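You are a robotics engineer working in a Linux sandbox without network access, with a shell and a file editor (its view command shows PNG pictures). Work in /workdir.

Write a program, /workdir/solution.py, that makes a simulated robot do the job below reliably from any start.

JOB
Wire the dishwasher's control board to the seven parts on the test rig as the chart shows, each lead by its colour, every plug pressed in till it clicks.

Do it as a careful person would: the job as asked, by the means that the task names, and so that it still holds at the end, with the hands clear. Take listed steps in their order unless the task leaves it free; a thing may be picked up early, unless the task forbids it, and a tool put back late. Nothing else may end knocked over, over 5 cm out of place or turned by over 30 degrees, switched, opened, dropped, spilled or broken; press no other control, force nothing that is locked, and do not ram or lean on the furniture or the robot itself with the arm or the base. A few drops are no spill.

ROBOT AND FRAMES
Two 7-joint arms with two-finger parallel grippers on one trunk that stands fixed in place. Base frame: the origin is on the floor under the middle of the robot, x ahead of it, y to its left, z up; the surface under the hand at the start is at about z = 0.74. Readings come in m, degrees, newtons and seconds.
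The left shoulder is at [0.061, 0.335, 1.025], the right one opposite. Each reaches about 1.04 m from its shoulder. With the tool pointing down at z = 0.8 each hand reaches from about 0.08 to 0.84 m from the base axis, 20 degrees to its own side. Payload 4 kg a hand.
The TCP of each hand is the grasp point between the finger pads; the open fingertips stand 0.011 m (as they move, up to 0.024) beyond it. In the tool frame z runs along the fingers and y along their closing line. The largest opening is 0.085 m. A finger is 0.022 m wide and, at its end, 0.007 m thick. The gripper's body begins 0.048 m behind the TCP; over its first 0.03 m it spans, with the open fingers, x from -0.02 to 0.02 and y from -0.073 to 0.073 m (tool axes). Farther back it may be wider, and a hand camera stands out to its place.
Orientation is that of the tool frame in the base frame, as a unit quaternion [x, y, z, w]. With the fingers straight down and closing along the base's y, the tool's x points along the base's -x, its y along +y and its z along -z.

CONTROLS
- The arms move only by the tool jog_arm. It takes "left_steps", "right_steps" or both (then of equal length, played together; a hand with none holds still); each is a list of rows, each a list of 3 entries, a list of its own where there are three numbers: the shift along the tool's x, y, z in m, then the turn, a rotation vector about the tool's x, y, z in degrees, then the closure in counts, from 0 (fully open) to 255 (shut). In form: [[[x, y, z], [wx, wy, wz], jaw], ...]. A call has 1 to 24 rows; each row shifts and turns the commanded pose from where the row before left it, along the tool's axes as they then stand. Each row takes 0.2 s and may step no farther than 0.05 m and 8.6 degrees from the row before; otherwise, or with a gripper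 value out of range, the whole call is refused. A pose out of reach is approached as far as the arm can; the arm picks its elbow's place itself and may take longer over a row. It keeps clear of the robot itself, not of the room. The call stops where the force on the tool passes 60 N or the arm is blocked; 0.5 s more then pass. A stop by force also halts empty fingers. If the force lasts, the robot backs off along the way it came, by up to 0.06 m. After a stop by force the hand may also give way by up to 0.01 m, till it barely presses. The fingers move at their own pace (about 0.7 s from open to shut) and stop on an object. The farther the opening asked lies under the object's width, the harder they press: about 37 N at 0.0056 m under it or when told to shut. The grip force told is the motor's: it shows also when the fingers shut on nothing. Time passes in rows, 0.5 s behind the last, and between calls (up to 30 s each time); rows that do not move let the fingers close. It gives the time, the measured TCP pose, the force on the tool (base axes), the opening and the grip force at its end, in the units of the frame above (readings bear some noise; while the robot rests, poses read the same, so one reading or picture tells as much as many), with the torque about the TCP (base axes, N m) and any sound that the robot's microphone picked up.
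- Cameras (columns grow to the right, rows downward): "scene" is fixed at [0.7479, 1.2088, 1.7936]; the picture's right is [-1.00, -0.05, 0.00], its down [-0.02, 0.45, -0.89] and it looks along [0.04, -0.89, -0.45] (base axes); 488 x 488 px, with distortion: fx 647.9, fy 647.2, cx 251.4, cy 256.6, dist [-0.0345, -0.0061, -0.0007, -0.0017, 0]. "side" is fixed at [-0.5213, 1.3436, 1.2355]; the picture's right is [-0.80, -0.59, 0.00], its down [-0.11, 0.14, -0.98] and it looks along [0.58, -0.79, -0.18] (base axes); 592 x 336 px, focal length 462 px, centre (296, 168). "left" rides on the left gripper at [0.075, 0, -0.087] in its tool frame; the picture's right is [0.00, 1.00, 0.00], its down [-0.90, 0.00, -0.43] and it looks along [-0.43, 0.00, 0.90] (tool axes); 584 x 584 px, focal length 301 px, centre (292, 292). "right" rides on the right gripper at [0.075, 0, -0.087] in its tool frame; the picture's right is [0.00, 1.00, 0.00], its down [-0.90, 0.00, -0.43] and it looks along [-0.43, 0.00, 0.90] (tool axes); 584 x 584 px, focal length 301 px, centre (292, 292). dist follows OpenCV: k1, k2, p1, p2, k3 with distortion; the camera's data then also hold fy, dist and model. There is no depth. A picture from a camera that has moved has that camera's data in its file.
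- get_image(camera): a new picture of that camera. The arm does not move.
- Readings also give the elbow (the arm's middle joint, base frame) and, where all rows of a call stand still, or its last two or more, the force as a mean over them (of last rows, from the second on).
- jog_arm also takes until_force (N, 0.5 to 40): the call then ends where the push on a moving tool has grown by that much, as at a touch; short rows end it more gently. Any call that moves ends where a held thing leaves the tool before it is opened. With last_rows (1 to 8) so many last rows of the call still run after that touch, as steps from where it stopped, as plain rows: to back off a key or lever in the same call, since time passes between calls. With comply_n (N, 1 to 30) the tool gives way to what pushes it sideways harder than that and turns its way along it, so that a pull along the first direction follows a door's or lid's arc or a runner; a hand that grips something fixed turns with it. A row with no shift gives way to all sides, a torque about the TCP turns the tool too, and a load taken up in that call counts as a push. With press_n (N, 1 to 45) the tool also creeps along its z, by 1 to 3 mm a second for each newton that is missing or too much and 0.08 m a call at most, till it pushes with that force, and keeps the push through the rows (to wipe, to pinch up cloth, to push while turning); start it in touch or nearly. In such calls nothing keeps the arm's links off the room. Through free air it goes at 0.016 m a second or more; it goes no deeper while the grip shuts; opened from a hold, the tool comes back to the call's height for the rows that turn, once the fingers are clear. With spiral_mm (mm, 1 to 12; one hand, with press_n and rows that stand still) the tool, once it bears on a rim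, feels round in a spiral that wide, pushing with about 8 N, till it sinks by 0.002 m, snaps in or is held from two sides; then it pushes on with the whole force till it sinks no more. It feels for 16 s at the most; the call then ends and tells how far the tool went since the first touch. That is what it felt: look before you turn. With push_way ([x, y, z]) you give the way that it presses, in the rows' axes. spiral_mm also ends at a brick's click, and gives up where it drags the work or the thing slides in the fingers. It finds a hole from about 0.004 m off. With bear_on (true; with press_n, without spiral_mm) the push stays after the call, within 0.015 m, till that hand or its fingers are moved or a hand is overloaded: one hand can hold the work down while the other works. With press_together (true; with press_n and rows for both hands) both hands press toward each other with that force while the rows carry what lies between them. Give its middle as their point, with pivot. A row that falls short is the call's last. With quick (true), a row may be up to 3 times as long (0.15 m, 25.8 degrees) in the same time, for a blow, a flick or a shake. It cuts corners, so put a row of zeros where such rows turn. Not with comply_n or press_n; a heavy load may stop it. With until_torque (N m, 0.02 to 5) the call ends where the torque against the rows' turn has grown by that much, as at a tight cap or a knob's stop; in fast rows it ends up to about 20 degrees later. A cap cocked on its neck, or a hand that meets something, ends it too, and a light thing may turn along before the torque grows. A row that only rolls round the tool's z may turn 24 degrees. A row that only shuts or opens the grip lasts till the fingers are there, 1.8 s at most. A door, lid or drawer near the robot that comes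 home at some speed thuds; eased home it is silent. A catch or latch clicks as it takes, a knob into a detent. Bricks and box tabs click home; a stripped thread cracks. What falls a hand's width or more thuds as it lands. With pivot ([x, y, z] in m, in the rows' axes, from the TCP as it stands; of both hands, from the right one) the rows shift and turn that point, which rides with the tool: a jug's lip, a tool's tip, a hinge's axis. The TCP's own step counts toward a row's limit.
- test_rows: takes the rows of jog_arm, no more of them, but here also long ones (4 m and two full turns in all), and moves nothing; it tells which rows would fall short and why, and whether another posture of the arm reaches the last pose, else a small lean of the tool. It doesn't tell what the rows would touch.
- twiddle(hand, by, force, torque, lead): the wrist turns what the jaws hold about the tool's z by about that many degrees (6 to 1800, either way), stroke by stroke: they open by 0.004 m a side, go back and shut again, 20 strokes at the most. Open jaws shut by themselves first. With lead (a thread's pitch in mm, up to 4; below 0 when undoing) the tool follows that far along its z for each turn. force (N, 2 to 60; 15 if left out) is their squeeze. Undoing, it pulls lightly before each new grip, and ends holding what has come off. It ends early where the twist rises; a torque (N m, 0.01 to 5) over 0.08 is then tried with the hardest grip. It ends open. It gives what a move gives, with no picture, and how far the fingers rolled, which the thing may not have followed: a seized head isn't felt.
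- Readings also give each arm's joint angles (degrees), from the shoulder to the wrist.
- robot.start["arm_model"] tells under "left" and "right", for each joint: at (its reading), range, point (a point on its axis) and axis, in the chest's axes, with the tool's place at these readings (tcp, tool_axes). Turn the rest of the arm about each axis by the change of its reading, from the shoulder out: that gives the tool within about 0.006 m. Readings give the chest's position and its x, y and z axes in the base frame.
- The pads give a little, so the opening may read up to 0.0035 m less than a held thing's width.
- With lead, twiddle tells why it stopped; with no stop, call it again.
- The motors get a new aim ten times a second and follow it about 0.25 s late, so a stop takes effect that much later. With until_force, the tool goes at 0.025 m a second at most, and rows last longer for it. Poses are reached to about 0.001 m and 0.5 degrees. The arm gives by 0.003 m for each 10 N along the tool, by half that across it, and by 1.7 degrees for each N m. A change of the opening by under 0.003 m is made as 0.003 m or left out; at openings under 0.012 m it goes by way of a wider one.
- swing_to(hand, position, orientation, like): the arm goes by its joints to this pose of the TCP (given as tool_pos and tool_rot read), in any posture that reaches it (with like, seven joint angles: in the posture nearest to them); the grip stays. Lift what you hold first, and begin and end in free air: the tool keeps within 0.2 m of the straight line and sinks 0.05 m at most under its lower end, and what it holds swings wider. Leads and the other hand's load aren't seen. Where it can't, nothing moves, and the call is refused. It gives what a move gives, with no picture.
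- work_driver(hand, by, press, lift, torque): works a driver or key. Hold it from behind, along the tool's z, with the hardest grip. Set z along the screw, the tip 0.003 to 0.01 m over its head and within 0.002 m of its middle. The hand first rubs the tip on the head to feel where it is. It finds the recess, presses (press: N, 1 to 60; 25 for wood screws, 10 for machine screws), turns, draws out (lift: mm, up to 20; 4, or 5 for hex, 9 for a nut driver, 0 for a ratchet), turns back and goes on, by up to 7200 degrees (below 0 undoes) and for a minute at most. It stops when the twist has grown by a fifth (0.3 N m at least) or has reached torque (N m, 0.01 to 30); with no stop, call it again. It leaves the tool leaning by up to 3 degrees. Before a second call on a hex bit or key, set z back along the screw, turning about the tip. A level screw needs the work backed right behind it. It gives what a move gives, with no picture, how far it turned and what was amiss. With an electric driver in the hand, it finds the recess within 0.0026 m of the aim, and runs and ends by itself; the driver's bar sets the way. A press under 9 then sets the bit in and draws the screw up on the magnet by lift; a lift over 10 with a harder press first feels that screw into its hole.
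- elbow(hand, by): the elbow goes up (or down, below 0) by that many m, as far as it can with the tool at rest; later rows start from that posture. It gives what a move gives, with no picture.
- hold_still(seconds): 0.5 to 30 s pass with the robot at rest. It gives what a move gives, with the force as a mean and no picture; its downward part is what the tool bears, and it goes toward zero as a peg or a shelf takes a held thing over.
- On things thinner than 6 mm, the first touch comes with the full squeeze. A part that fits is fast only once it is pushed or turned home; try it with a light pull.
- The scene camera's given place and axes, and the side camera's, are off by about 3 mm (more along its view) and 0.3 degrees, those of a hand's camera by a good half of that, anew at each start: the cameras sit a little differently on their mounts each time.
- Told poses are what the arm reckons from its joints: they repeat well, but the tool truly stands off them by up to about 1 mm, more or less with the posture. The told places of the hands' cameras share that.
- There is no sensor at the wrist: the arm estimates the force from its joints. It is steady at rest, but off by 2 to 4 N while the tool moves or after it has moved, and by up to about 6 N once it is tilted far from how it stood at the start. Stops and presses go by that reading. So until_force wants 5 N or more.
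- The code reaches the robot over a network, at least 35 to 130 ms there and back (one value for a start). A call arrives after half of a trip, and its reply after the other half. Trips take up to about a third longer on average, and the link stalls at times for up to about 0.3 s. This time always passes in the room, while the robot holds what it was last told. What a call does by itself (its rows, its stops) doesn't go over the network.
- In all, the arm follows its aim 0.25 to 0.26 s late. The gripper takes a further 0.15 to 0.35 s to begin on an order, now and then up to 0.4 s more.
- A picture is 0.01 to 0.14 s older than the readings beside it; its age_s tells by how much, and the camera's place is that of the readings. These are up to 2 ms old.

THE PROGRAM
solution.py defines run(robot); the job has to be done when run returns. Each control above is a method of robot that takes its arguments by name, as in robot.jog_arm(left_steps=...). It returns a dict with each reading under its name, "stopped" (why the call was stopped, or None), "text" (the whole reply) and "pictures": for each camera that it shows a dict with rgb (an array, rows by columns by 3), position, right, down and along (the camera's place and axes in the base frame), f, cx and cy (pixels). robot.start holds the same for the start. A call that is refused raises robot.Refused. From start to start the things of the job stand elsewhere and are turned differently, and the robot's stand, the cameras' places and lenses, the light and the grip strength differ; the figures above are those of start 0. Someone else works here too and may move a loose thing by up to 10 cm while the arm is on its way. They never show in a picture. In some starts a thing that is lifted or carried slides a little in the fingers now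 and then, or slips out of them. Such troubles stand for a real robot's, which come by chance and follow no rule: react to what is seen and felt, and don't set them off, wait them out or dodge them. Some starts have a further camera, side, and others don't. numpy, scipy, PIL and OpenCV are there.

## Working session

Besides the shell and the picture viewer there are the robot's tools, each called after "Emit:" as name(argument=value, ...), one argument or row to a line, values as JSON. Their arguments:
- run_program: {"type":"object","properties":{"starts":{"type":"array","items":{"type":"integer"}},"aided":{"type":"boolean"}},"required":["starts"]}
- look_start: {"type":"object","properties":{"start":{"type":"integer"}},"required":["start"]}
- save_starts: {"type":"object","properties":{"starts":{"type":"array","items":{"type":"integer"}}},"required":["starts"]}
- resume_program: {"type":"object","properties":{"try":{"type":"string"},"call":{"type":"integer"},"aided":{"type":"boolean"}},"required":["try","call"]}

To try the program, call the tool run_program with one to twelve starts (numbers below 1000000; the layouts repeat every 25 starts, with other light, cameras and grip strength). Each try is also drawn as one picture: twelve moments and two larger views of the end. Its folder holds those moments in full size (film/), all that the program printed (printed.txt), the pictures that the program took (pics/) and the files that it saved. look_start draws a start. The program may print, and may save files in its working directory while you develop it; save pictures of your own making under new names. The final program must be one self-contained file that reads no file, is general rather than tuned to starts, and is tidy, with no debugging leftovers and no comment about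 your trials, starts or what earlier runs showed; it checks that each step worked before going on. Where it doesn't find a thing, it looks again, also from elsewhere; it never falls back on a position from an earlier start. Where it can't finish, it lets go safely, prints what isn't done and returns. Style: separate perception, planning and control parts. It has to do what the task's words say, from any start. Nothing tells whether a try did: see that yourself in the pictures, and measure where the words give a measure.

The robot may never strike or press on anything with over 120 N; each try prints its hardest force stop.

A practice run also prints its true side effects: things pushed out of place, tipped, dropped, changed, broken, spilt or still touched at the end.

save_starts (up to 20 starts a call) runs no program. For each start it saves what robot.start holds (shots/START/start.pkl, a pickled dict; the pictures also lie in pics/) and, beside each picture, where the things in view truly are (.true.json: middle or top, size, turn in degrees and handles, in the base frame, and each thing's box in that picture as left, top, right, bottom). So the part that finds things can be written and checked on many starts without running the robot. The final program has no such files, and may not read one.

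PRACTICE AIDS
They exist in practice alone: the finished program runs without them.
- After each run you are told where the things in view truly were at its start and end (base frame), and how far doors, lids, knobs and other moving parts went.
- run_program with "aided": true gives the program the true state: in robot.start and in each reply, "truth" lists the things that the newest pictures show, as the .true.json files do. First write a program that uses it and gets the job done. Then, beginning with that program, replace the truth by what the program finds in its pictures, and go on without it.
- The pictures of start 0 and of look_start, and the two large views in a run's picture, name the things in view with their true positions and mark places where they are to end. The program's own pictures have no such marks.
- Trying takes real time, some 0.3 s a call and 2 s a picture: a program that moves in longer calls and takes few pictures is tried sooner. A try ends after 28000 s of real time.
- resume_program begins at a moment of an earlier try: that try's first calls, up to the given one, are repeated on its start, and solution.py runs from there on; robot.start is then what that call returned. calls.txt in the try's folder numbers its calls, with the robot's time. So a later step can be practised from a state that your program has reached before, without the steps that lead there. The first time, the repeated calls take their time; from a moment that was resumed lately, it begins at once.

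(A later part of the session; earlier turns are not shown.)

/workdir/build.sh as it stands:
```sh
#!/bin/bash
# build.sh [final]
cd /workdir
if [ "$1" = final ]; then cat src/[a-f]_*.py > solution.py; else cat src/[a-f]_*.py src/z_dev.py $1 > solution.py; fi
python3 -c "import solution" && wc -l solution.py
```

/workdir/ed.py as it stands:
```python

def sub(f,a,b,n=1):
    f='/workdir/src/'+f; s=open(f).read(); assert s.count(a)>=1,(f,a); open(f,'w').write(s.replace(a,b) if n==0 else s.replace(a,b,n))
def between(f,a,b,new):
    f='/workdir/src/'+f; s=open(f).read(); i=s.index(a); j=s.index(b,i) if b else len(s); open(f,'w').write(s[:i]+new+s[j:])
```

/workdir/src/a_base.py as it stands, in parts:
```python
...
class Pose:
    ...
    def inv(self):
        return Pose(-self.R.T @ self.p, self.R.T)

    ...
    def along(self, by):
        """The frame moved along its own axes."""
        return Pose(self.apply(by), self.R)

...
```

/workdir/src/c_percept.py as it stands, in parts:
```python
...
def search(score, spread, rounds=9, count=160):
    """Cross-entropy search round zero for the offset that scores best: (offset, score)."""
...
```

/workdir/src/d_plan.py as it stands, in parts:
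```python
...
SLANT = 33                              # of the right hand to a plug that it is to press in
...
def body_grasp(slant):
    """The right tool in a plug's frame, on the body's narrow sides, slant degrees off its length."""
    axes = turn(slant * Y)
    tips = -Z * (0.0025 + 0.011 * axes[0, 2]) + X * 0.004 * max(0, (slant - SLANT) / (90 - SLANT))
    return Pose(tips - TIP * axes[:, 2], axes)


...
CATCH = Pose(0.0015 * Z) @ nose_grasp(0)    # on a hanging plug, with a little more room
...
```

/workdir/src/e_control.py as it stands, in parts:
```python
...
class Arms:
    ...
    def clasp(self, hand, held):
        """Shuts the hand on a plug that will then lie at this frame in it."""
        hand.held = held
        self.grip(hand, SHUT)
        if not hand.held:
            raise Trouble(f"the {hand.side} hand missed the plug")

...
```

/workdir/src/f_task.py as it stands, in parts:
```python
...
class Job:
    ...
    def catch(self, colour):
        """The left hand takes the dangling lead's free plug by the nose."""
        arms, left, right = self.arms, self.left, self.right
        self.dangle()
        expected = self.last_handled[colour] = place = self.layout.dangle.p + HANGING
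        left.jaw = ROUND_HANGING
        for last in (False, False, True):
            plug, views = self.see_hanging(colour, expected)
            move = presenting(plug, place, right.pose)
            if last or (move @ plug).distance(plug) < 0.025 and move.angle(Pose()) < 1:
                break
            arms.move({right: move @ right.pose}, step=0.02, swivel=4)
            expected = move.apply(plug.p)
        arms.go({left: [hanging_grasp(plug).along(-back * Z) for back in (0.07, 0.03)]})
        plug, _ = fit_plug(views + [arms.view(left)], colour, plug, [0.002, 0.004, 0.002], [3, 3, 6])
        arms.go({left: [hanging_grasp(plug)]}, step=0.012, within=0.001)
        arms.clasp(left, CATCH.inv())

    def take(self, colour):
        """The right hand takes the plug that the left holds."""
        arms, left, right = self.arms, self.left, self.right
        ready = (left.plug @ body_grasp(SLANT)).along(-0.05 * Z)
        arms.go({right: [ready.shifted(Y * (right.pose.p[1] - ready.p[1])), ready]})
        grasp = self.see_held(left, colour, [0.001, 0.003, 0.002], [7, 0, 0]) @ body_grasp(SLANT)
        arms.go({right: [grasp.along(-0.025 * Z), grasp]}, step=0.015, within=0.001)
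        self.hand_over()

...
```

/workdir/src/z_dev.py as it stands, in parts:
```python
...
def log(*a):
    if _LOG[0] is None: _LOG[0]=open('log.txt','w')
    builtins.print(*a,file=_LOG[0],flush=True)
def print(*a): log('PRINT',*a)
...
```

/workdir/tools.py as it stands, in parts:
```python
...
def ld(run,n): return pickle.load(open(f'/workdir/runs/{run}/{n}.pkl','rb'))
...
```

```bash
cd /workdir; python3 - <<'E'
from ed import *
sub('f_task.py','[0.001, 0.003, 0.002], [7, 0, 0]) @ body_grasp(SLANT)','[0.001, 0.0045, 0.001], [7, 0, 0]) @ body_grasp(SLANT)')
sub('f_task.py','arms.clasp(left, CATCH.inv())','arms.clasp(left, CATCH.inv().along(-0.002 * Y))')
E
./build.sh && python3 mock.py 3
```

```text
1216 solution.py
0 t 651 low 0.746 troubles 0 []
1 t 800 low 0.746 troubles 6 []
2 t 759 low 0.746 troubles 2 []
```

Emit:
run_program(
  starts=[85,88,91,92,93,95,23,68],
  aided=true,
)

```text
start 85: the program ran to its end; ended at 730 s after 524 calls; force stops 0; side effects: none; picture: runs/027_start85/film.png
truly, at the start (base frame, m): yellow harness lead middle [0.589, 0.002, 0.747]; yellow harness plug middle [0.575, -0.095, 0.75], turned -96.0 degrees; yellow harness plug middle [0.613, -0.093, 0.75], turned -85.0 degrees; blue harness lead middle [0.631, -0.736, 0.747]; blue harness plug middle [0.619, -0.639, 0.75], turned -94.0 degrees; blue harness plug middle [0.656, -0.641, 0.75], turned -95.0 degrees; green harness lead middle [0.661, 0.005, 0.747]; green harness plug middle [0.646, -0.091, 0.75], turned -90.0 degrees; green harness plug middle [0.684, -0.09, 0.75], turned -93.0 degrees; red harness lead middle [0.703, -0.74, 0.747]; red harness plug middle [0.69, -0.644, 0.75], turned -92.0 degrees; red harness plug middle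 [0.728, -0.646, 0.75], turned -91.0 degrees; purple harness lead middle [0.732, 0.009, 0.747]; purple harness plug middle [0.718, -0.088, 0.75], turned -96.0 degrees; purple harness plug middle [0.756, -0.086, 0.75], turned -85.0 degrees; black harness lead middle [0.775, -0.745, 0.747]
truly, at the end (base frame, m): yellow harness lead middle [0.669, -0.267, 0.836]; yellow harness plug middle [0.693, -0.213, 0.782], turned -177.0 degrees; yellow harness plug middle [0.596, -0.276, 0.788], turned 3.0 degrees; blue harness lead middle [0.692, -0.219, 0.802]; blue harness plug middle [0.769, -0.24, 0.782], turned 4.0 degrees; blue harness plug middle [0.594, -0.23, 0.788], turned -177.0 degrees; green harness lead middle [0.672, -0.379, 0.817]; green harness plug middle [0.697, -0.313, 0.782], turned -177.0 degrees; green harness plug middle [0.602, -0.414, 0.788], turned 3.0 degrees; red harness lead middle [0.698, -0.323, 0.804]; red harness plug middle [0.774, -0.36, 0.782], turned 3.0 degrees; red harness plug middle [0.598, -0.322, 0.788], turned -177.0 degrees; purple harness lead middle [0.673, -0.477, 0.809]; purple harness plug middle [0.702, -0.414, 0.782], turned -177.0 degrees; purple harness plug middle [0.606, -0.506, 0.788], turned 3.0 degrees; black harness lead middle [0.707, -0.408, 0.813]

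start 88: the program ran to its end; ended at 728 s after 518 calls; force stops 0; side effects: none; picture: runs/027_start88/film.png
truly, at the start (base frame, m): yellow harness lead middle [0.613, 0.049, 0.747]; yellow harness plug middle [0.58, -0.043, 0.75], turned -107.0 degrees; yellow harness plug middle [0.617, -0.049, 0.75], turned -97.0 degrees; blue harness lead middle [0.64, -0.774, 0.747]; blue harness plug middle [0.612, -0.681, 0.75], turned -84.0 degrees; blue harness plug middle [0.65, -0.677, 0.75], turned -86.0 degrees; green harness lead middle [0.684, 0.037, 0.747]; green harness plug middle [0.651, -0.054, 0.75], turned -102.0 degrees; green harness plug middle [0.688, -0.06, 0.75], turned -105.0 degrees; red harness lead middle [0.712, -0.767, 0.747]; red harness plug middle [0.684, -0.674, 0.75], turned -82.0 degrees; red harness plug middle [0.722, -0.67, 0.75], turned -82.0 degrees; purple harness lead middle [0.755, 0.027, 0.747]; purple harness plug middle [0.722, -0.065, 0.75], turned -107.0 degrees; purple harness plug middle [0.759, -0.071, 0.75], turned -97.0 degrees; black harness lead middle [0.784, -0.76, 0.747]
truly, at the end (base frame, m): yellow harness lead middle [0.651, -0.273, 0.835]; yellow harness plug middle [0.678, -0.221, 0.782], turned -180.0 degrees; yellow harness plug middle [0.577, -0.277, 0.788], turned 0.0 degrees; blue harness lead middle [0.677, -0.226, 0.802]; blue harness plug middle [0.753, -0.252, 0.782], turned 0.0 degrees; blue harness plug middle [0.578, -0.231, 0.788], turned 179.0 degrees; green harness lead middle [0.648, -0.385, 0.817]; green harness plug middle [0.676, -0.321, 0.782], turned -180.0 degrees; green harness plug middle [0.574, -0.415, 0.788], turned 0.0 degrees; red harness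 lead middle [0.743, -0.166, 0.791]; red harness plug middle [0.675, -0.113, 0.764], turned -87.0 degrees; red harness plug middle [0.689, -0.118, 0.749], turned -136.0 degrees; purple harness lead middle [0.652, -0.49, 0.809]; purple harness plug middle [0.674, -0.421, 0.782], turned 179.0 degrees; purple harness plug middle [0.573, -0.507, 0.788], turned -1.0 degrees; black harness lead middle [0.681, -0.416, 0.812]

start 91: the program ran to its end; ended at 745 s after 542 calls; force stops 0; side effects: none; picture: runs/027_start91/film.png
truly, at the start (base frame, m): yellow harness lead middle [0.599, -0.007, 0.747]; yellow harness plug middle [0.58, -0.103, 0.75], turned -98.0 degrees; yellow harness plug middle [0.618, -0.103, 0.75], turned -89.0 degrees; blue harness lead middle [0.63, -0.779, 0.747]; blue harness plug middle [0.615, -0.682, 0.75], turned -92.0 degrees; blue harness plug middle [0.653, -0.684, 0.75], turned -94.0 degrees; green harness lead middle [0.671, -0.007, 0.747]; green harness plug middle [0.652, -0.103, 0.75], turned -92.0 degrees; green harness plug middle [0.69, -0.103, 0.75], turned -96.0 degrees; red harness lead middle [0.701, -0.782, 0.747]; red harness plug middle [0.687, -0.685, 0.75], turned -91.0 degrees; red harness plug middle [0.725, -0.687, 0.75], turned -90.0 degrees; purple harness lead middle [0.743, -0.007, 0.747]; purple harness plug middle [0.724, -0.103, 0.75], turned -98.0 degrees; purple harness plug middle [0.762, -0.103, 0.75], turned -89.0 degrees; black harness lead middle [0.774, -0.785, 0.747]
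truly, at the end (base frame, m): yellow harness lead middle [0.646, -0.267, 0.836]; yellow harness plug middle [0.674, -0.214, 0.782], turned -180.0 degrees; yellow harness plug middle [0.573, -0.272, 0.788], turned 0.0 degrees; blue harness lead middle [0.672, -0.219, 0.802]; blue harness plug middle [0.748, -0.244, 0.782], turned 1.0 degrees; blue harness plug middle [0.574, -0.226, 0.788], turned -179.0 degrees; green harness lead middle [0.648, -0.379, 0.82]; green harness plug middle [0.673, -0.315, 0.782], turned -179.0 degrees; green harness plug middle [0.573, -0.41, 0.788], turned 1.0 degrees; red harness lead middle [0.673, -0.324, 0.804]; red harness plug middle [0.748, -0.365, 0.782], turned 0.0 degrees; red harness plug middle [0.573, -0.318, 0.788], turned -179.0 degrees; purple harness lead middle [0.642, -0.477, 0.811]; purple harness plug middle [0.673, -0.415, 0.782], turned -180.0 degrees; purple harness plug middle [0.573, -0.502, 0.788], turned 1.0 degrees; black harness lead middle [0.677, -0.41, 0.815]

start 92: the program ran to its end; ended at 759 s after 528 calls; force stops 0; side effects: none; picture: runs/027_start92/film.png
truly, at the start (base frame, m): yellow harness lead middle [0.586, -0.009, 0.747]; yellow harness plug middle [0.574, -0.106, 0.75], turned -94.0 degrees; yellow harness plug middle [0.612, -0.103, 0.75], turned -84.0 degrees; blue harness lead middle [0.635, -0.754, 0.747]; blue harness plug middle [0.616, -0.658, 0.75], turned -90.0 degrees; blue harness plug middle [0.654, -0.658, 0.75], turned -92.0 degrees; green harness lead middle [0.658, -0.004, 0.747]; green harness plug middle [0.646, -0.101, 0.75], turned -89.0 degrees; green harness plug middle [0.684, -0.098, 0.75], turned -92.0 degrees; red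 harness lead middle [0.707, -0.753, 0.747]; red harness plug middle [0.688, -0.658, 0.75], turned -88.0 degrees; red harness plug middle [0.726, -0.658, 0.75], turned -87.0 degrees; purple harness lead middle [0.73, 0.001, 0.747]; purple harness plug middle [0.718, -0.096, 0.75], turned -94.0 degrees; purple harness plug middle [0.756, -0.093, 0.75], turned -84.0 degrees; black harness lead middle [0.779, -0.754, 0.747]
truly, at the end (base frame, m): yellow harness lead middle [0.662, -0.297, 0.836]; yellow harness plug middle [0.686, -0.243, 0.782], turned -176.0 degrees; yellow harness plug middle [0.589, -0.306, 0.79], turned 4.0 degrees; blue harness lead middle [0.685, -0.247, 0.801]; blue harness plug middle [0.763, -0.269, 0.782], turned 4.0 degrees; blue harness plug middle [0.587, -0.26, 0.788], turned -176.0 degrees; green harness lead middle [0.666, -0.41, 0.817]; green harness plug middle [0.692, -0.343, 0.782], turned -175.0 degrees; green harness plug middle [0.597, -0.444, 0.788], turned 4.0 degrees; red harness lead middle [0.693, -0.352, 0.804]; red harness plug middle [0.769, -0.389, 0.782], turned 4.0 degrees; red harness plug middle [0.592, -0.352, 0.788], turned -176.0 degrees; purple harness lead middle [0.67, -0.507, 0.812]; purple harness plug middle [0.697, -0.443, 0.782], turned -176.0 degrees; purple harness plug middle [0.602, -0.536, 0.788], turned 4.0 degrees; black harness lead middle [0.702, -0.437, 0.814]

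start 93: the program ran to its end; ended at 722 s after 533 calls; force stops 0; side effects: none; picture: runs/027_start93/film.png
truly, at the start (base frame, m): yellow harness lead middle [0.611, 0.015, 0.747]; yellow harness plug middle [0.581, -0.078, 0.75], turned -105.0 degrees; yellow harness plug middle [0.619, -0.082, 0.75], turned -95.0 degrees; blue harness lead middle [0.634, -0.793, 0.747]; blue harness plug middle [0.616, -0.697, 0.75], turned -90.0 degrees; blue harness plug middle [0.654, -0.697, 0.75], turned -92.0 degrees; green harness lead middle [0.683, 0.006, 0.747]; green harness plug middle [0.653, -0.086, 0.75], turned -100.0 degrees; green harness plug middle [0.691, -0.091, 0.75], turned -103.0 degrees; red harness lead middle [0.706, -0.794, 0.747]; red harness plug middle [0.688, -0.698, 0.75], turned -89.0 degrees; red harness plug middle [0.726, -0.699, 0.75], turned -88.0 degrees; purple harness lead middle [0.754, -0.002, 0.747]; purple harness plug middle [0.724, -0.095, 0.75], turned -105.0 degrees; purple harness plug middle [0.762, -0.1, 0.75], turned -95.0 degrees; black harness lead middle [0.778, -0.795, 0.747]
truly, at the end (base frame, m): yellow harness lead middle [0.677, -0.285, 0.842]; yellow harness plug middle [0.707, -0.237, 0.782], turned 177.0 degrees; yellow harness plug middle [0.604, -0.289, 0.788], turned -3.0 degrees; blue harness lead middle [0.705, -0.241, 0.802]; blue harness plug middle [0.78, -0.271, 0.782], turned -2.0 degrees; blue harness plug middle [0.607, -0.243, 0.788], turned 177.0 degrees; green harness lead middle [0.669, -0.4, 0.817]; green harness plug middle [0.701, -0.337, 0.782], turned 179.0 degrees; green harness plug middle [0.596, -0.427, 0.788], turned -2.0 degrees; red harness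 lead middle [0.702, -0.347, 0.804]; red harness plug middle [0.773, -0.391, 0.782], turned -2.0 degrees; red harness plug middle [0.601, -0.335, 0.788], turned 177.0 degrees; purple harness lead middle [0.662, -0.499, 0.813]; purple harness plug middle [0.696, -0.437, 0.782], turned 177.0 degrees; purple harness plug middle [0.591, -0.519, 0.788], turned -2.0 degrees; black harness lead middle [0.701, -0.433, 0.813]

start 95: the program ran to its end; ended at 743 s after 537 calls; force stops 0; side effects: none; picture: runs/027_start95/film.png
truly, at the start (base frame, m): yellow harness lead middle [0.599, 0.008, 0.747]; yellow harness plug middle [0.576, -0.086, 0.75], turned -101.0 degrees; yellow harness plug middle [0.614, -0.088, 0.75], turned -91.0 degrees; blue harness lead middle [0.643, -0.751, 0.747]; blue harness plug middle [0.618, -0.657, 0.75], turned -86.0 degrees; blue harness plug middle [0.656, -0.655, 0.75], turned -88.0 degrees; green harness lead middle [0.671, 0.004, 0.747]; green harness plug middle [0.647, -0.09, 0.75], turned -96.0 degrees; green harness plug middle [0.685, -0.092, 0.75], turned -99.0 degrees; red harness lead middle [0.715, -0.747, 0.747]; red harness plug middle [0.69, -0.653, 0.75], turned -85.0 degrees; red harness plug middle [0.728, -0.651, 0.75], turned -84.0 degrees; purple harness lead middle [0.743, 0.001, 0.747]; purple harness plug middle [0.719, -0.094, 0.75], turned -101.0 degrees; purple harness plug middle [0.757, -0.096, 0.75], turned -91.0 degrees; black harness lead middle [0.787, -0.743, 0.747]
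truly, at the end (base frame, m): yellow harness lead middle [0.666, -0.268, 0.834]; yellow harness plug middle [0.693, -0.216, 0.782], turned -180.0 degrees; yellow harness plug middle [0.593, -0.273, 0.788], turned 1.0 degrees; blue harness lead middle [0.692, -0.22, 0.801]; blue harness plug middle [0.768, -0.246, 0.782], turned 1.0 degrees; blue harness plug middle [0.593, -0.227, 0.788], turned -179.0 degrees; green harness lead middle [0.665, -0.38, 0.818]; green harness plug middle [0.693, -0.316, 0.782], turned -179.0 degrees; green harness plug middle [0.592, -0.411, 0.788], turned 1.0 degrees; red harness lead middle [0.693, -0.326, 0.804]; red harness plug middle [0.767, -0.366, 0.782], turned 0.0 degrees; red harness plug middle [0.593, -0.319, 0.788], turned 179.0 degrees; purple harness lead middle [0.661, -0.477, 0.809]; purple harness plug middle [0.692, -0.416, 0.782], turned -179.0 degrees; purple harness plug middle [0.591, -0.503, 0.788], turned 1.0 degrees; black harness lead middle [0.696, -0.411, 0.812]

start 23: the program ran to its end; ended at 742 s after 535 calls; force stops 0; side effects: none; picture: runs/027_start23/film.png
truly, at the start (base frame, m): yellow harness lead middle [0.591, 0.005, 0.747]; yellow harness plug middle [0.577, -0.092, 0.75], turned -95.0 degrees; yellow harness plug middle [0.615, -0.09, 0.75], turned -85.0 degrees; blue harness lead middle [0.635, -0.754, 0.747]; blue harness plug middle [0.616, -0.658, 0.75], turned -90.0 degrees; blue harness plug middle [0.654, -0.658, 0.75], turned -92.0 degrees; green harness lead middle [0.663, 0.009, 0.747]; green harness plug middle [0.649, -0.088, 0.75], turned -90.0 degrees; green harness plug middle [0.687, -0.086, 0.75], turned -93.0 degrees; red harness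 lead middle [0.707, -0.753, 0.747]; purple harness lead middle [0.735, 0.012, 0.747]; purple harness plug middle [0.721, -0.084, 0.75], turned -95.0 degrees; purple harness plug middle [0.759, -0.082, 0.75], turned -85.0 degrees; black harness lead middle [0.779, -0.754, 0.747]; black harness plug middle [0.798, -0.658, 0.75], turned -95.0 degrees; orange harness lead middle [0.807, 0.016, 0.747]
truly, at the end (base frame, m): yellow harness lead middle [0.645, -0.301, 0.819]; yellow harness plug middle [0.674, -0.245, 0.782], turned -177.0 degrees; yellow harness plug middle [0.577, -0.307, 0.788], turned 4.0 degrees; blue harness lead middle [0.673, -0.249, 0.802]; blue harness plug middle [0.75, -0.27, 0.782], turned 4.0 degrees; blue harness plug middle [0.575, -0.261, 0.788], turned -176.0 degrees; green harness lead middle [0.655, -0.409, 0.817]; green harness plug middle [0.679, -0.344, 0.782], turned -175.0 degrees; green harness plug middle [0.584, -0.445, 0.788], turned 4.0 degrees; red harness lead middle [0.682, -0.348, 0.82]; red harness plug middle [0.756, -0.39, 0.782], turned 3.0 degrees; red harness plug middle [0.58, -0.353, 0.788], turned -176.0 degrees; purple harness lead middle [0.656, -0.508, 0.811]; purple harness plug middle [0.684, -0.444, 0.782], turned -177.0 degrees; purple harness plug middle [0.589, -0.537, 0.788], turned 4.0 degrees; black harness lead middle [0.689, -0.439, 0.813]

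start 68: the program ran to its end; ended at 761 s after 528 calls; force stops 0; side effects: none; picture: runs/027_start68/film.png
truly, at the start (base frame, m): yellow harness lead middle [0.611, 0.015, 0.747]; yellow harness plug middle [0.581, -0.078, 0.75], turned -105.0 degrees; yellow harness plug middle [0.619, -0.082, 0.75], turned -95.0 degrees; blue harness lead middle [0.634, -0.793, 0.747]; blue harness plug middle [0.616, -0.697, 0.75], turned -90.0 degrees; blue harness plug middle [0.654, -0.697, 0.75], turned -92.0 degrees; green harness lead middle [0.683, 0.006, 0.747]; green harness plug middle [0.653, -0.086, 0.75], turned -100.0 degrees; green harness plug middle [0.691, -0.091, 0.75], turned -103.0 degrees; red harness lead middle [0.706, -0.794, 0.747]; red harness plug middle [0.688, -0.698, 0.75], turned -89.0 degrees; red harness plug middle [0.726, -0.699, 0.75], turned -88.0 degrees; purple harness lead middle [0.754, -0.002, 0.747]; purple harness plug middle [0.724, -0.095, 0.75], turned -105.0 degrees; purple harness plug middle [0.762, -0.1, 0.75], turned -95.0 degrees; black harness lead middle [0.778, -0.795, 0.747]
truly, at the end (base frame, m): yellow harness lead middle [0.678, -0.288, 0.836]; yellow harness plug middle [0.707, -0.237, 0.782], turned 177.0 degrees; yellow harness plug middle [0.604, -0.289, 0.788], turned -2.0 degrees; blue harness lead middle [0.706, -0.242, 0.802]; blue harness plug middle [0.78, -0.271, 0.782], turned -2.0 degrees; blue harness plug middle [0.607, -0.243, 0.788], turned 177.0 degrees; green harness lead middle [0.67, -0.399, 0.817]; green harness plug middle [0.701, -0.337, 0.782], turned 178.0 degrees; green harness plug middle [0.596, -0.427, 0.788], turned -2.0 degrees; red harness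 lead middle [0.701, -0.347, 0.804]; red harness plug middle [0.773, -0.391, 0.782], turned -2.0 degrees; red harness plug middle [0.601, -0.335, 0.788], turned 177.0 degrees; purple harness lead middle [0.663, -0.497, 0.81]; purple harness plug middle [0.696, -0.437, 0.782], turned 177.0 degrees; purple harness plug middle [0.591, -0.519, 0.788], turned -3.0 degrees; black harness lead middle [0.7, -0.432, 0.813]
```

```bash
cd /workdir; ls -d runs/026* 2>/dev/null | head -3; for s in 85 88 91 92 93 95 23 68; do echo -n "$s: $(grep -c 'heard: snap' runs/027_start$s/log.txt) "; done; echo; python3 sm.py 027 900 85 88 91 92 93 95 23 68; awk '/== plug_in yellow J2/{p=1} /== inspect/{p=0} p' runs/027_start92/log.txt | sed -E 's/q \[[^]]*\]//' | cut -c1-170; python3 - <<'E'
from tools import *
import glob
for n in range(40,len(glob.glob('runs/027_start92/p[0-9]*.pkl'))+1):
    d=ld('027_start92','p%03d'%n)
    T=[t for t in d['truth'] or [] if t['name']=='yellow harness plug' and t['centre'][0]<.62 and t['centre'][2]<.8]
    if T and d['step'] in('inspect','carry'): print(n,d['step'],d['colour'],T[0]['centre'],T[0].get('tilt'),end=' | ')
E
```

```text
85: 14 88: 12 91: 14 92: 14 93: 14 95: 14 23: 14 68: 14 
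85  pur:PGCITI~. ora:PGCITI~. gre:PGCITI. yel:PGCI~TI.w blu:PGCITI. red:PGCITI. bla:PGCITI. 

88  pur:PGCITI. ora:PGCITI. gre:PGCITI.w yel:PGCITI. blu:PGCITI. red:PG[404 a pose is out of reach]rT[409 a pose is out of reach]rT[414 a pose is out of reach]rT[419 a pose is out of reach]rT[424 a pose is out of reach]rT[429 a pose is out of reach]rT[434 a pose is out of reach]D{436 thud}r. bla:PGCITI.[517 Not done: red lead is not plugged into] 

91  pur:PGCI~TI. ora:PGCITI. gre:PGCITI.w yel:PGCITI. blu:PGCITI. red:PGCITI. bla:PGCITI.w 

92  pur:PGCITI. ora:PGCITI~. gre:PGCI~TI~. yel:PGCITI@.w blu:PGCITI. red:PGCITI. bla:PGCITI. 

93  pur:PGCI~TI. ora:PGCITI. gre:PGCITI. yel:PGCITI.w blu:PGCITI. red:PGCITI~. bla:PGCITI. 

95  pur:PGCITI. ora:PGCI~TI. gre:PGCITI.w yel:PGCITI. blu:PGCI~TI@. red:PGCITI. bla:PGCITI. 

23  pur:PGCITI. ora:PGCITI. gre:PGCI~TI. yel:PGCI@TI.w blu:PGCITI. red:PGCITI. bla:PGCITI. 

68  pur:PGCITI. ora:PGCITI. gre:PGCITI. yel:PGCITI.w blu:PGCITI. red:PGCITI. bla:PGCITI. 

== plug_in yellow J2 | t 408.9 call 294 wall 817
   mv r 255  [ 576.  -307.4  840.6]  f [1. 0. 1.] gap 0.0173  t 411.8 c 295 
   mv r 255  [ 577.6 -306.8  823. ]  f [ 1. -1.  1.] gap 0.0173  t 412.8 c 296 
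   mv r 255 {'press_n': 12} [ 577.7 -307.2  819.1]  f [-3. -2. 13.] gap 0.0173 plug [ 591.3 -306.5  790.2] t 414.6 c 297 
   mv r 255 {'press_n': 25} [ 577.2 -307.5  818.7]  f [-2. -2. 24.] gap 0.0169 plug [ 591.3 -306.8  790. ] t 416.4 c 298 
   mv r 255 {'press_n': 2} [ 576.  -307.3  818.7]  f [5. 0. 2.] gap 0.0169 plug [ 589.5 -306.6  789.7] t 418.1 c 299 
   mv r 255  [ 576.  -307.7  839.7]  f [-0. -1.  0.] gap 0.0169  t 418.9 c 300 
   mv r 255  [ 576.3 -307.2  822.1]  f [-0. -0.  2.] gap 0.0169  t 420.0 c 301 
   mv r 255 {'press_n': 12} [ 575.9 -307.   816.5]  f [-3.  1. 12.] gap 0.0169 plug [ 589.4 -306.2  787.6] t 421.8 c 302 
   mv r 255 {'press_n': 25, 'spiral_mm': 4} [ 572.6 -307.6  809.5]  f [ 1. -0.  1.] gap 0.0169 plug [ 589.7 -306.3  782.5] t 433.9 c 303 the right tool went since the fir
   mv r 255 {'press_n': 25} [ 572.3 -307.4  809.1]  f [-3. -0. 24.] gap 0.0169 plug [ 589.9 -306.2  782.5] t 435.7 c 304 
   mv r 255 {'press_n': 2} [ 572.8 -307.6  809.3]  f [5. 1. 2.] gap 0.0169 plug [ 590.  -306.3  782.4] t 437.5 c 305 heard: snap
   mv r 165  [ 570.8 -307.7  808.3]  f [2. 1. 2.] gap 0.0295  t 438.7 c 306 
   mv r 165  [ 499.9 -313.4  892.2]  f [ 2. -0.  2.] gap 0.0295  t 441.0 c 307 
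48 inspect yellow [0.589, -0.306, 0.79] 3 | 55 carry blue [0.589, -0.306, 0.79] 3 | 58 carry blue [0.589, -0.306, 0.79] 3 | 59 inspect blue [0.589, -0.306, 0.79] 2 | 66 carry red [0.589, -0.306, 0.79] 2 | 69 carry red [0.589, -0.306, 0.79] 2 | 70 inspect red [0.589, -0.306, 0.79] 2 | 77 carry black [0.589, -0.306, 0.79] 2 | 80 carry black [0.589, -0.306, 0.79] 1 | 81 inspect black [0.589, -0.306, 0.79] 1 | 
```

```bash
cd /workdir; awk '/== pick red/{p=1} p{print; n++} n>62{exit}' runs/027_start88/log.txt | grep -E '^==|^!!|mv r|fit' | sed -E 's/gap [0-9.]+ +t [0-9.]+//; s/right hand out of reach, approached as far as the arm can/OOR/' | awk '{$1=$1};1' | cut -c1-215 | sed -n '3,42p'; python3 - <<'E'
import re,glob,numpy as np
late=[];D=[]
for f in sorted(glob.glob('runs/02[03457]_start*/log.txt')+glob.glob('runs/019_start*/log.txt')):
    z0=None; st=None; prev=None
    for l in open(f):
        w=l.split()
        if z0 is None and l.startswith('   rig'): z0=float(re.search(r'\[([^\]]*)\]',l)[1].split()[2])
        if l.startswith('=='): st=w[1]; sock=w[3] if st=='plug_in' else None; col=w[2]; snap=0
        if st=='plug_in' and 'press_n' in l and 'plug [' in l:
            z=float(re.search(r'plug \[([^\]]*)\]',l)[1].split()[2])-z0+(0 if sock[0]=='J' else 6)
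            un="'press_n': 2}" in l
            if 'snap' in l: snap=2 if un else 1
            if un and snap: D.append((z,snap,f[5:16],col[:3],sock)); snap=0
z=np.array([d[0] for d in D]); print(len(z),np.percentile(z,[0,5,25,50,75,95,99,100]).round(1))
print('late',[(round(d[0],1),)+d[2:] for d in D if d[1]==2]); print('high',[(round(d[0],1),)+d[1:] for d in D if d[0]>.3])
E
```

```text
fit [2] 0.95 [ 720.7 -661.7 750.4] d [-0. -3.2 2.6] [ 5. 0. -0.] vs truth [-0.6 1.1 0.4] tilt 90 yaw -85.0
mv r 165 [ 530. -366.7 959.5] q [-27 12 -24 122 8 13 -1] f [-1. 1. -1.] c 379
mv r 165 [ 647.2 -659.3 959.8] q [-28 57 6 29 -5 92 -54] f [ 0. -0. -0.] c 380
mv r 165 [ 682.8 -678.4 832.3] q [-28 69 6 25 -5 84 -54] f [-1. -0. -0.] c 381
fit [62] 0.96 [ 721.8 -663.1 750.4] d [ 0. 2.2 -0.5] [-5. -0. -0.] vs truth [ 0.5 -0.3 0.4] tilt 90 yaw -85.0
fit [62] 0.95 [ 683.9 -667. 750.4] d [-0. 2.1 -0.4] [-6. 0. 0.] vs truth [ 0.6 -0.2 0.4] tilt 90 yaw -81.0
mv r 165 [ 684.8 -679.1 797. ] q [-28 72 6 26 -5 80 -53] f [-0. 1. 1.] c 383
mv r 165 {'until_force': 12} [ 684.2 -680.1 769.6] q [-28 73 6 28 -5 77 -52] f [0. 0. 0.] c 384
mv r 255 [ 684.9 -680.6 771.4] q [-28 72 5 29 -6 76 -52] f [1. 0. 3.] c 385
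mv r 255 [ 683.7 -680.8 799.3] q [-28 71 6 27 -6 80 -52] f [-0. 0. 0.] c 386
== regrip red | t 551.2 call 386 wall 1054
mv r 255 [ 666.2 -670.3 900.9] q [-28 62 6 28 -5 87 -52] f [ 0. 0. -1.] c 387
mv r 255 [ 666.1 -672.3 1211. ] q [-40 40 -11 26 -9 86 -5] f [ 0. 0. -1.] c 388
mv r 255 [ 598.7 -127.6 1208.1] q [ 16 16 -18 66 23 70 -72] f [-0. 1. 0.] c 389
mv r 255 [ 599.2 -128.5 1120.5] q [ 34 10 -3 115 95 33 -114] f [-1. 1. -2.] c 390
fit [63, 64] 0.52 [ 612.8 -128. 1097.3] d [ 3.3 -0.1 1.5] [ -0. -12. -0.] vs truth [ 0.3 0. -0.1] tilt 40 yaw -1.0
mv r 165 [ 599.4 -128.2 1120.3] q [ 34 10 -3 115 95 33 -114] f [-0. 2. -1.] c 399
mv r 165 [ 610.6 -127.7 1126.7] q [ 11 19 -23 78 26 59 -40] f [-1. 1. -1.] c 400
mv r 165 [ 614.6 -128.6 1129.3] q [ 12 34 -23 47 18 90 -28] f [ 0. 0. -0.] c 401
mv r 165 [ 618.8 -129.7 1128.1] q [ 20 49 7 14 -7 117 -18] f [ 1. 1. -1.] c 402 OOR: row 3 (row 3: joint 6 at its end (1 is at the shoulder); short by 0.003 m and 4.0 degrees)
mv r 165 [ 618. -129.5 1126.6] q [ 19 48 1 15 -1 116 -19] f [ 0. 0. -0.] c 403 OOR: row 1 (row 1: joint 6 at its end (1 is at the shoulder); short by 0.003 m and 4.0 degrees)
mv r 165 [ 617.3 -130.6 1126.8] q [ 19 48 0 15 -1 117 -19] f [ 0. 1. -0.] c 404 OOR: row 1 (row 1: joint 6 at its end (1 is at the shoulder); short by 0.004 m and 4.0 degrees)
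!! TROUBLE regrip a pose is out of reach
== recover | t 578.3 call 404 wall 1114
mv r 165 [ 616.7 -129.5 1129.7] q [ 19 49 0 14 -2 118 -19] f [ 0. 1. -0.] c 405 OOR: row 1 (row 1: joint 6 at its end (1 is at the shoulder); short by 0.017 m and 0.0 degrees)
== take red | t 579.1 call 405 wall 1115
mv r 165 [ 616. -130.5 1130.8] q [ 19 49 0 14 -2 118 -19] f [ 0. 1. -0.] c 406 OOR: row 1 (row 1: joint 6 at its end (1 is at the shoulder); short by 0.023 m and 2.0 degrees)
mv r 165 [ 615.6 -130.4 1131.8] q [ 19 49 0 13 -2 118 -19] f [ 1. 1. -0.] c 407 OOR: row 1 (row 1: joint 6 at its end (1 is at the shoulder); short by 0.023 m and 2.0 degrees)
mv r 165 [ 615.6 -130.4 1131.6] q [ 19 49 0 13 -2 118 -19] f [ 0. 1. -0.] c 408 OOR: row 1 (row 1: joint 6 at its end (1 is at the shoulder); short by 0.022 m and 2.0 degrees)
mv r 165 [ 615. -131.2 1132.7] q [ 19 49 0 14 -1 118 -19] f [ 0. 2. -0.] c 409 OOR: row 1 (row 1: joint 6 at its end (1 is at the shoulder); short by 0.023 m and 2.0 degrees)
!! TROUBLE take a pose is out of reach
== recover | t 582.5 call 409 wall 1120
mv r 165 [ 614.4 -131.2 1136.2] q [ 19 48 0 15 -1 117 -19] f [ 1. 1. -0.] c 410 OOR: row 1 (row 1: joint 6 at its end (1 is at the shoulder); short by 0.017 m and 0.0 degrees)
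== take red | t 583.5 call 410 wall 1121
mv r 165 [ 614.5 -131.1 1137.1] q [ 19 48 0 14 -1 117 -19] f [0. 1. 0.] c 411 OOR: row 1 (row 1: joint 6 at its end (1 is at the shoulder); short by 0.021 m and 2.0 degrees)
mv r 165 [ 614.4 -131.1 1137. ] q [ 19 48 0 14 -1 117 -19] f [0. 1. 0.] c 412 OOR: row 1 (row 1: joint 6 at its end (1 is at the shoulder); short by 0.02 m and 2.0 degrees)
mv r 165 [ 613.7 -131.8 1138.2] q [ 19 48 0 15 -1 117 -19] f [0. 1. 0.] c 413 OOR: row 1 (row 1: joint 6 at its end (1 is at the shoulder); short by 0.02 m and 2.0 degrees)
mv r 165 [ 614. -131.5 1139. ] q [ 19 48 0 14 -1 118 -19] f [0. 1. 0.] c 414 OOR: row 1 (row 1: joint 6 at its end (1 is at the shoulder); short by 0.02 m and 2.0 degrees)
!! TROUBLE take a pose is out of reach
== recover | t 586.7 call 414 wall 1127
754 [-3.6 -2.  -1.  -0.3  0.3  1.6  2.7  3.5]
late [(-1.0, '020_start53', 'bla', 'dry'), (1.4, '024_start57', 'bla', 'dry'), (1.7, '027_start92', 'yel', 'J2')]
high [(0.8, 1, '019_start28', 'yel', 'J2'), (2.0, 1, '019_start28', 'bla', 'J4'), (2.1, 1, '019_start36', 'pur', 'dispenser'), (0.4, 1, '019_start36', 'pur', 'J7'), (1.4, 1, '019_start36', 'ora', 'J6'), (0.4, 1, '019_start36', 'gre', 'J5'), (1.6, 1, '019_start36', 'yel', 'door'), (0.7, 1, '019_start36', 'blu', 'drain'), (0.6, 1, '019_start36', 'red', 'heater'), (1.8, 1, '019_start36', 'red', 'J3'), (2.2, 1, '019_start36', 'bla', 'J4'), (1.3, 1, '019_start37', 'ora', 'J6'), (0.9, 1, '019_start37', 'gre', 'J5'), (1.7, 1, '019_start37', 'yel', 'door'), (0.9, 1, '019_start37', 'blu', 'drain'), (0.9, 1, '019_start37', 'bla', 'J4'), (0.7, 1, '019_start38', 'pur', 'J7'), (0.5, 1, '019_start38', 'gre', 'J5'), (1.3, 1, '019_start38', 'yel', 'J2'), (1.0, 1, '019_start38', 'red', 'J3'), (1.5, 1, '019_start38', 'bla', 'J4'), (0.5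, 1, '019_start39', 'ora', 'J6'), (0.5, 1, '019_start39', 'gre', 'flow'), (0.3, 1, '019_start39', 'gre', 'J5'), (0.4, 1, '019_start39', 'red', 'J3'), (0.7, 1, '019_start40', 'gre', 'flow'), (1.6, 1, '019_start40', 'blu', 'J1'), (0.3, 1, '019_start41', 'pur', 'dispenser'), (1.4, 1, '019_start41', 'bla', 'dry'), (0.8, 1, '019_start42', 'bla', 'J4'), (0.6, 1, '019_start43', 'pur', 'J7'), (1.9, 1, '019_start43', 'gre', 'flow'), (0.5, 1, '019_start43', 'yel', 'door'), (0.7, 1, '019_start43', 'yel', 'J2'), (1.5, 1, '019_start43', 'red', 'J3'), (3.3, 1, '019_start43', 'bla', 'J4'), (1.3, 1, '020_start46', 'pur', 'dispenser'), (2.3, 1, '020_start46', 'pur', 'J7'), (1.7, 1, '020_start46', 'ora', 'J6'), (1.3, 1, '020_start46', 'gre', 'flow'), (2.6, 1, '020_start46', 'gre', 'J5'), (1.5, 1, '020_start46', 'yel', 'door'), (3.0, 1, '020_start46', 'yel', 'J2'), (1.3, 1, '020_start46', 'blu', 'drain'), (2.1, 1, '020_start46', 'blu', 'J1'), (2.5, 1, '020_start46', 'red', 'J3'), (1.9, 1, '020_start46', 'bla', 'J4'), (0.8, 1, '020_start47', 'pur', 'J7'), (0.8, 1, '020_start47', 'ora', 'J6'), (1.7, 1, '020_start47', 'gre', 'J5'), (0.6, 1, '020_start47', 'red', 'J3'), (3.4, 1, '020_start47', 'bla', 'J4'), (1.4, 1, '020_start48', 'pur', 'dispenser'), (0.8, 1, '020_start48', 'gre', 'flow'), (0.6, 1, '020_start48', 'yel', 'door'), (1.5, 1, '020_start48', 'blu', 'drain'), (0.8, 1, '020_start49', 'pur', 'dispenser'), (0.9, 1, '020_start49', 'pur', 'J7'), (1.3, 1, '020_start49', 'ora', 'water'), (2.6, 1, '020_start49', 'ora', 'J6'), (1.0, 1, '020_start49', 'gre', 'flow'), (1.5, 1, '020_start49', 'gre', 'J5'), (0.8, 1, '020_start49', 'yel', 'door'), (1.3, 1, '020_start49', 'yel', 'J2'), (1.0, 1, '020_start49', 'blu', 'J1'), (0.5, 1, '020_start49', 'red', 'J3'), (0.6, 1, '020_start49', 'bla', 'dry'),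 (0.9, 1, '020_start49', 'bla', 'J4'), (1.1, 1, '020_start50', 'blu', 'J1'), (1.6, 1, '020_start50', 'red', 'J3'), (3.5, 1, '020_start51', 'pur', 'J7'), (1.3, 1, '020_start51', 'blu', 'J1'), (0.6, 1, '020_start53', 'ora', 'J6'), (0.5, 1, '020_start53', 'gre', 'J5'), (0.4, 1, '020_start53', 'red', 'J3'), (1.8, 1, '020_start53', 'bla', 'J4'), (1.5, 1, '020_start54', 'ora', 'water'), (1.2, 1, '020_start54', 'gre', 'J5'), (0.5, 1, '020_start54', 'red', 'heater'), (0.6, 1, '020_start55', 'pur', 'dispenser'), (0.3, 1, '020_start55', 'yel', 'door'), (0.8, 1, '020_start55', 'yel', 'J2'), (1.2, 1, '020_start55', 'bla', 'J4'), (1.0, 1, '020_start56', 'ora', 'J6'), (1.2, 1, '023_start54', 'ora', 'water'), (0.8, 1, '023_start54', 'ora', 'J6'), (1.7, 1, '023_start54', 'gre', 'J5'), (0.8, 1, '023_start76', 'gre', 'J5'), (0.9, 1, '023_start76', 'yel', 'J2'), (1.0, 1, '023_start76', 'bla', 'dry'), (0.3, 1, '023_start78', 'ora', 'J6'), (0.4, 1, '023_start78', 'yel', 'door'), (0.9, 1, '023_start79', 'gre', 'flow'), (0.5, 1, '023_start80', 'pur', 'dispenser'), (0.8, 1, '023_start80', 'ora', 'J6'), (1.0, 1, '023_start80', 'gre', 'J5'), (0.9, 1, '023_start80', 'yel', 'J2'), (1.2, 1, '023_start81', 'blu', 'drain'), (0.7, 1, '023_start81', 'bla', 'J4'), (0.7, 1, '023_start82', 'pur', 'J7'), (0.7, 1, '023_start82', 'ora', 'J6'), (1.0, 1, '023_start82', 'gre', 'flow'), (1.6, 1, '023_start82', 'yel', 'J2'), (0.4, 1, '024_start57', 'pur', 'J7'), (0.3, 1, '024_start57', 'ora', 'water'), (1.2, 1, '024_start57', 'gre', 'J5'), (1.3, 1, '024_start57', 'yel', 'J2'), (0.5, 1, '024_start57', 'blu', 'drain'), (0.5, 1, '024_start57', 'red', 'J3'), (1.4, 2, '024_start57', 'bla', 'dry'), (0.7, 1, '024_start58', 'pur', 'dispenser'), (0.4, 1, '024_start58', 'pur', 'J7'), (1.4, 1, '024_start58', 'gre', 'J5'), (0.9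, 1, '024_start58', 'yel', 'J2'), (0.5, 1, '024_start58', 'blu', 'J1'), (1.6, 1, '024_start59', 'ora', 'J6'), (1.2, 1, '024_start59', 'blu', 'J1'), (1.0, 1, '024_start59', 'red', 'J3'), (2.4, 1, '024_start59', 'bla', 'J4'), (0.7, 1, '024_start60', 'pur', 'J7'), (0.5, 1, '024_start60', 'ora', 'water'), (1.4, 1, '024_start60', 'gre', 'flow'), (0.9, 1, '024_start60', 'gre', 'J5'), (2.5, 1, '024_start60', 'yel', 'J2'), (2.3, 1, '024_start60', 'blu', 'drain'), (2.7, 1, '024_start60', 'red', 'heater'), (0.6, 1, '024_start62', 'pur', 'J7'), (0.9, 1, '024_start62', 'yel', 'J2'), (0.4, 1, '024_start62', 'blu', 'drain'), (0.3, 1, '024_start63', 'pur', 'J7'), (0.6, 1, '024_start63', 'ora', 'J6'), (1.1, 1, '024_start63', 'gre', 'J5'), (0.9, 1, '024_start63', 'yel', 'door'), (0.4, 1, '024_start63', 'yel', 'J2'), (0.6, 1, '024_start63', 'blu', 'J1'), (0.6, 1, '024_start63', 'red', 'J3'), (1.4, 1, '024_start64', 'pur', 'J7'), (1.0, 1, '024_start64', 'gre', 'J5'), (0.3, 1, '024_start64', 'blu', 'drain'), (1.0, 1, '024_start64', 'bla', 'J4'), (1.0, 1, '025_start83', 'pur', 'J7'), (2.8, 1, '025_start83', 'ora', 'J6'), (1.1, 1, '025_start83', 'gre', 'J5'), (2.1, 1, '025_start83', 'yel', 'J2'), (0.5, 1, '025_start83', 'blu', 'drain'), (1.5, 1, '025_start83', 'bla', 'J4'), (0.8, 1, '025_start84', 'gre', 'flow'), (0.6, 1, '025_start84', 'yel', 'door'), (0.5, 1, '025_start85', 'gre', 'flow'), (0.3, 1, '025_start86', 'pur', 'dispenser'), (0.8, 1, '025_start86', 'pur', 'J7'), (1.1, 1, '025_start86', 'gre', 'J5'), (0.7, 1, '025_start86', 'yel', 'door'), (1.1, 1, '025_start86', 'yel', 'J2'), (0.6, 1, '025_start87', 'pur', 'J7'), (1.7, 1, '025_start87', 'gre', 'J5'), (1.6, 1, '025_start87', 'yel', 'J2'), (0.5, 1, '025_start87', 'blu', 'J1'), (2.8, 1, '025_start87', 'bla', 'J4'), (0.9, 1, '025_start88',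 'gre', 'J5'), (1.7, 1, '025_start89', 'pur', 'dispenser'), (1.5, 1, '025_start89', 'gre', 'flow'), (0.5, 1, '025_start89', 'yel', 'door'), (1.6, 1, '025_start89', 'yel', 'J2'), (0.6, 1, '025_start90', 'pur', 'dispenser'), (2.7, 1, '025_start90', 'pur', 'J7'), (0.8, 1, '025_start90', 'ora', 'water'), (1.3, 1, '025_start90', 'ora', 'J6'), (1.1, 1, '025_start90', 'gre', 'flow'), (1.1, 1, '025_start90', 'yel', 'door'), (2.4, 1, '025_start90', 'yel', 'J2'), (3.4, 1, '025_start90', 'blu', 'J1'), (2.0, 1, '025_start90', 'red', 'J3'), (0.9, 1, '027_start23', 'gre', 'J5'), (1.3, 1, '027_start23', 'yel', 'J2'), (1.3, 1, '027_start23', 'red', 'heater'), (1.5, 1, '027_start68', 'blu', 'J1'), (0.4, 1, '027_start85', 'gre', 'flow'), (0.5, 1, '027_start85', 'blu', 'J1'), (2.6, 1, '027_start88', 'pur', 'dispenser'), (0.8, 1, '027_start88', 'gre', 'J5'), (1.2, 1, '027_start88', 'blu', 'drain'), (0.5, 1, '027_start88', 'blu', 'J1'), (0.6, 1, '027_start91', 'pur', 'J7'), (1.9, 1, '027_start91', 'ora', 'J6'), (2.2, 1, '027_start91', 'yel', 'J2'), (1.7, 2, '027_start92', 'yel', 'J2'), (0.8, 1, '027_start92', 'red', 'heater'), (0.8, 1, '027_start92', 'bla', 'J4'), (0.6, 1, '027_start93', 'ora', 'water'), (0.7, 1, '027_start93', 'yel', 'J2'), (0.5, 1, '027_start93', 'bla', 'dry'), (1.0, 1, '027_start93', 'bla', 'J4'), (0.6, 1, '027_start95', 'pur', 'dispenser')]
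```

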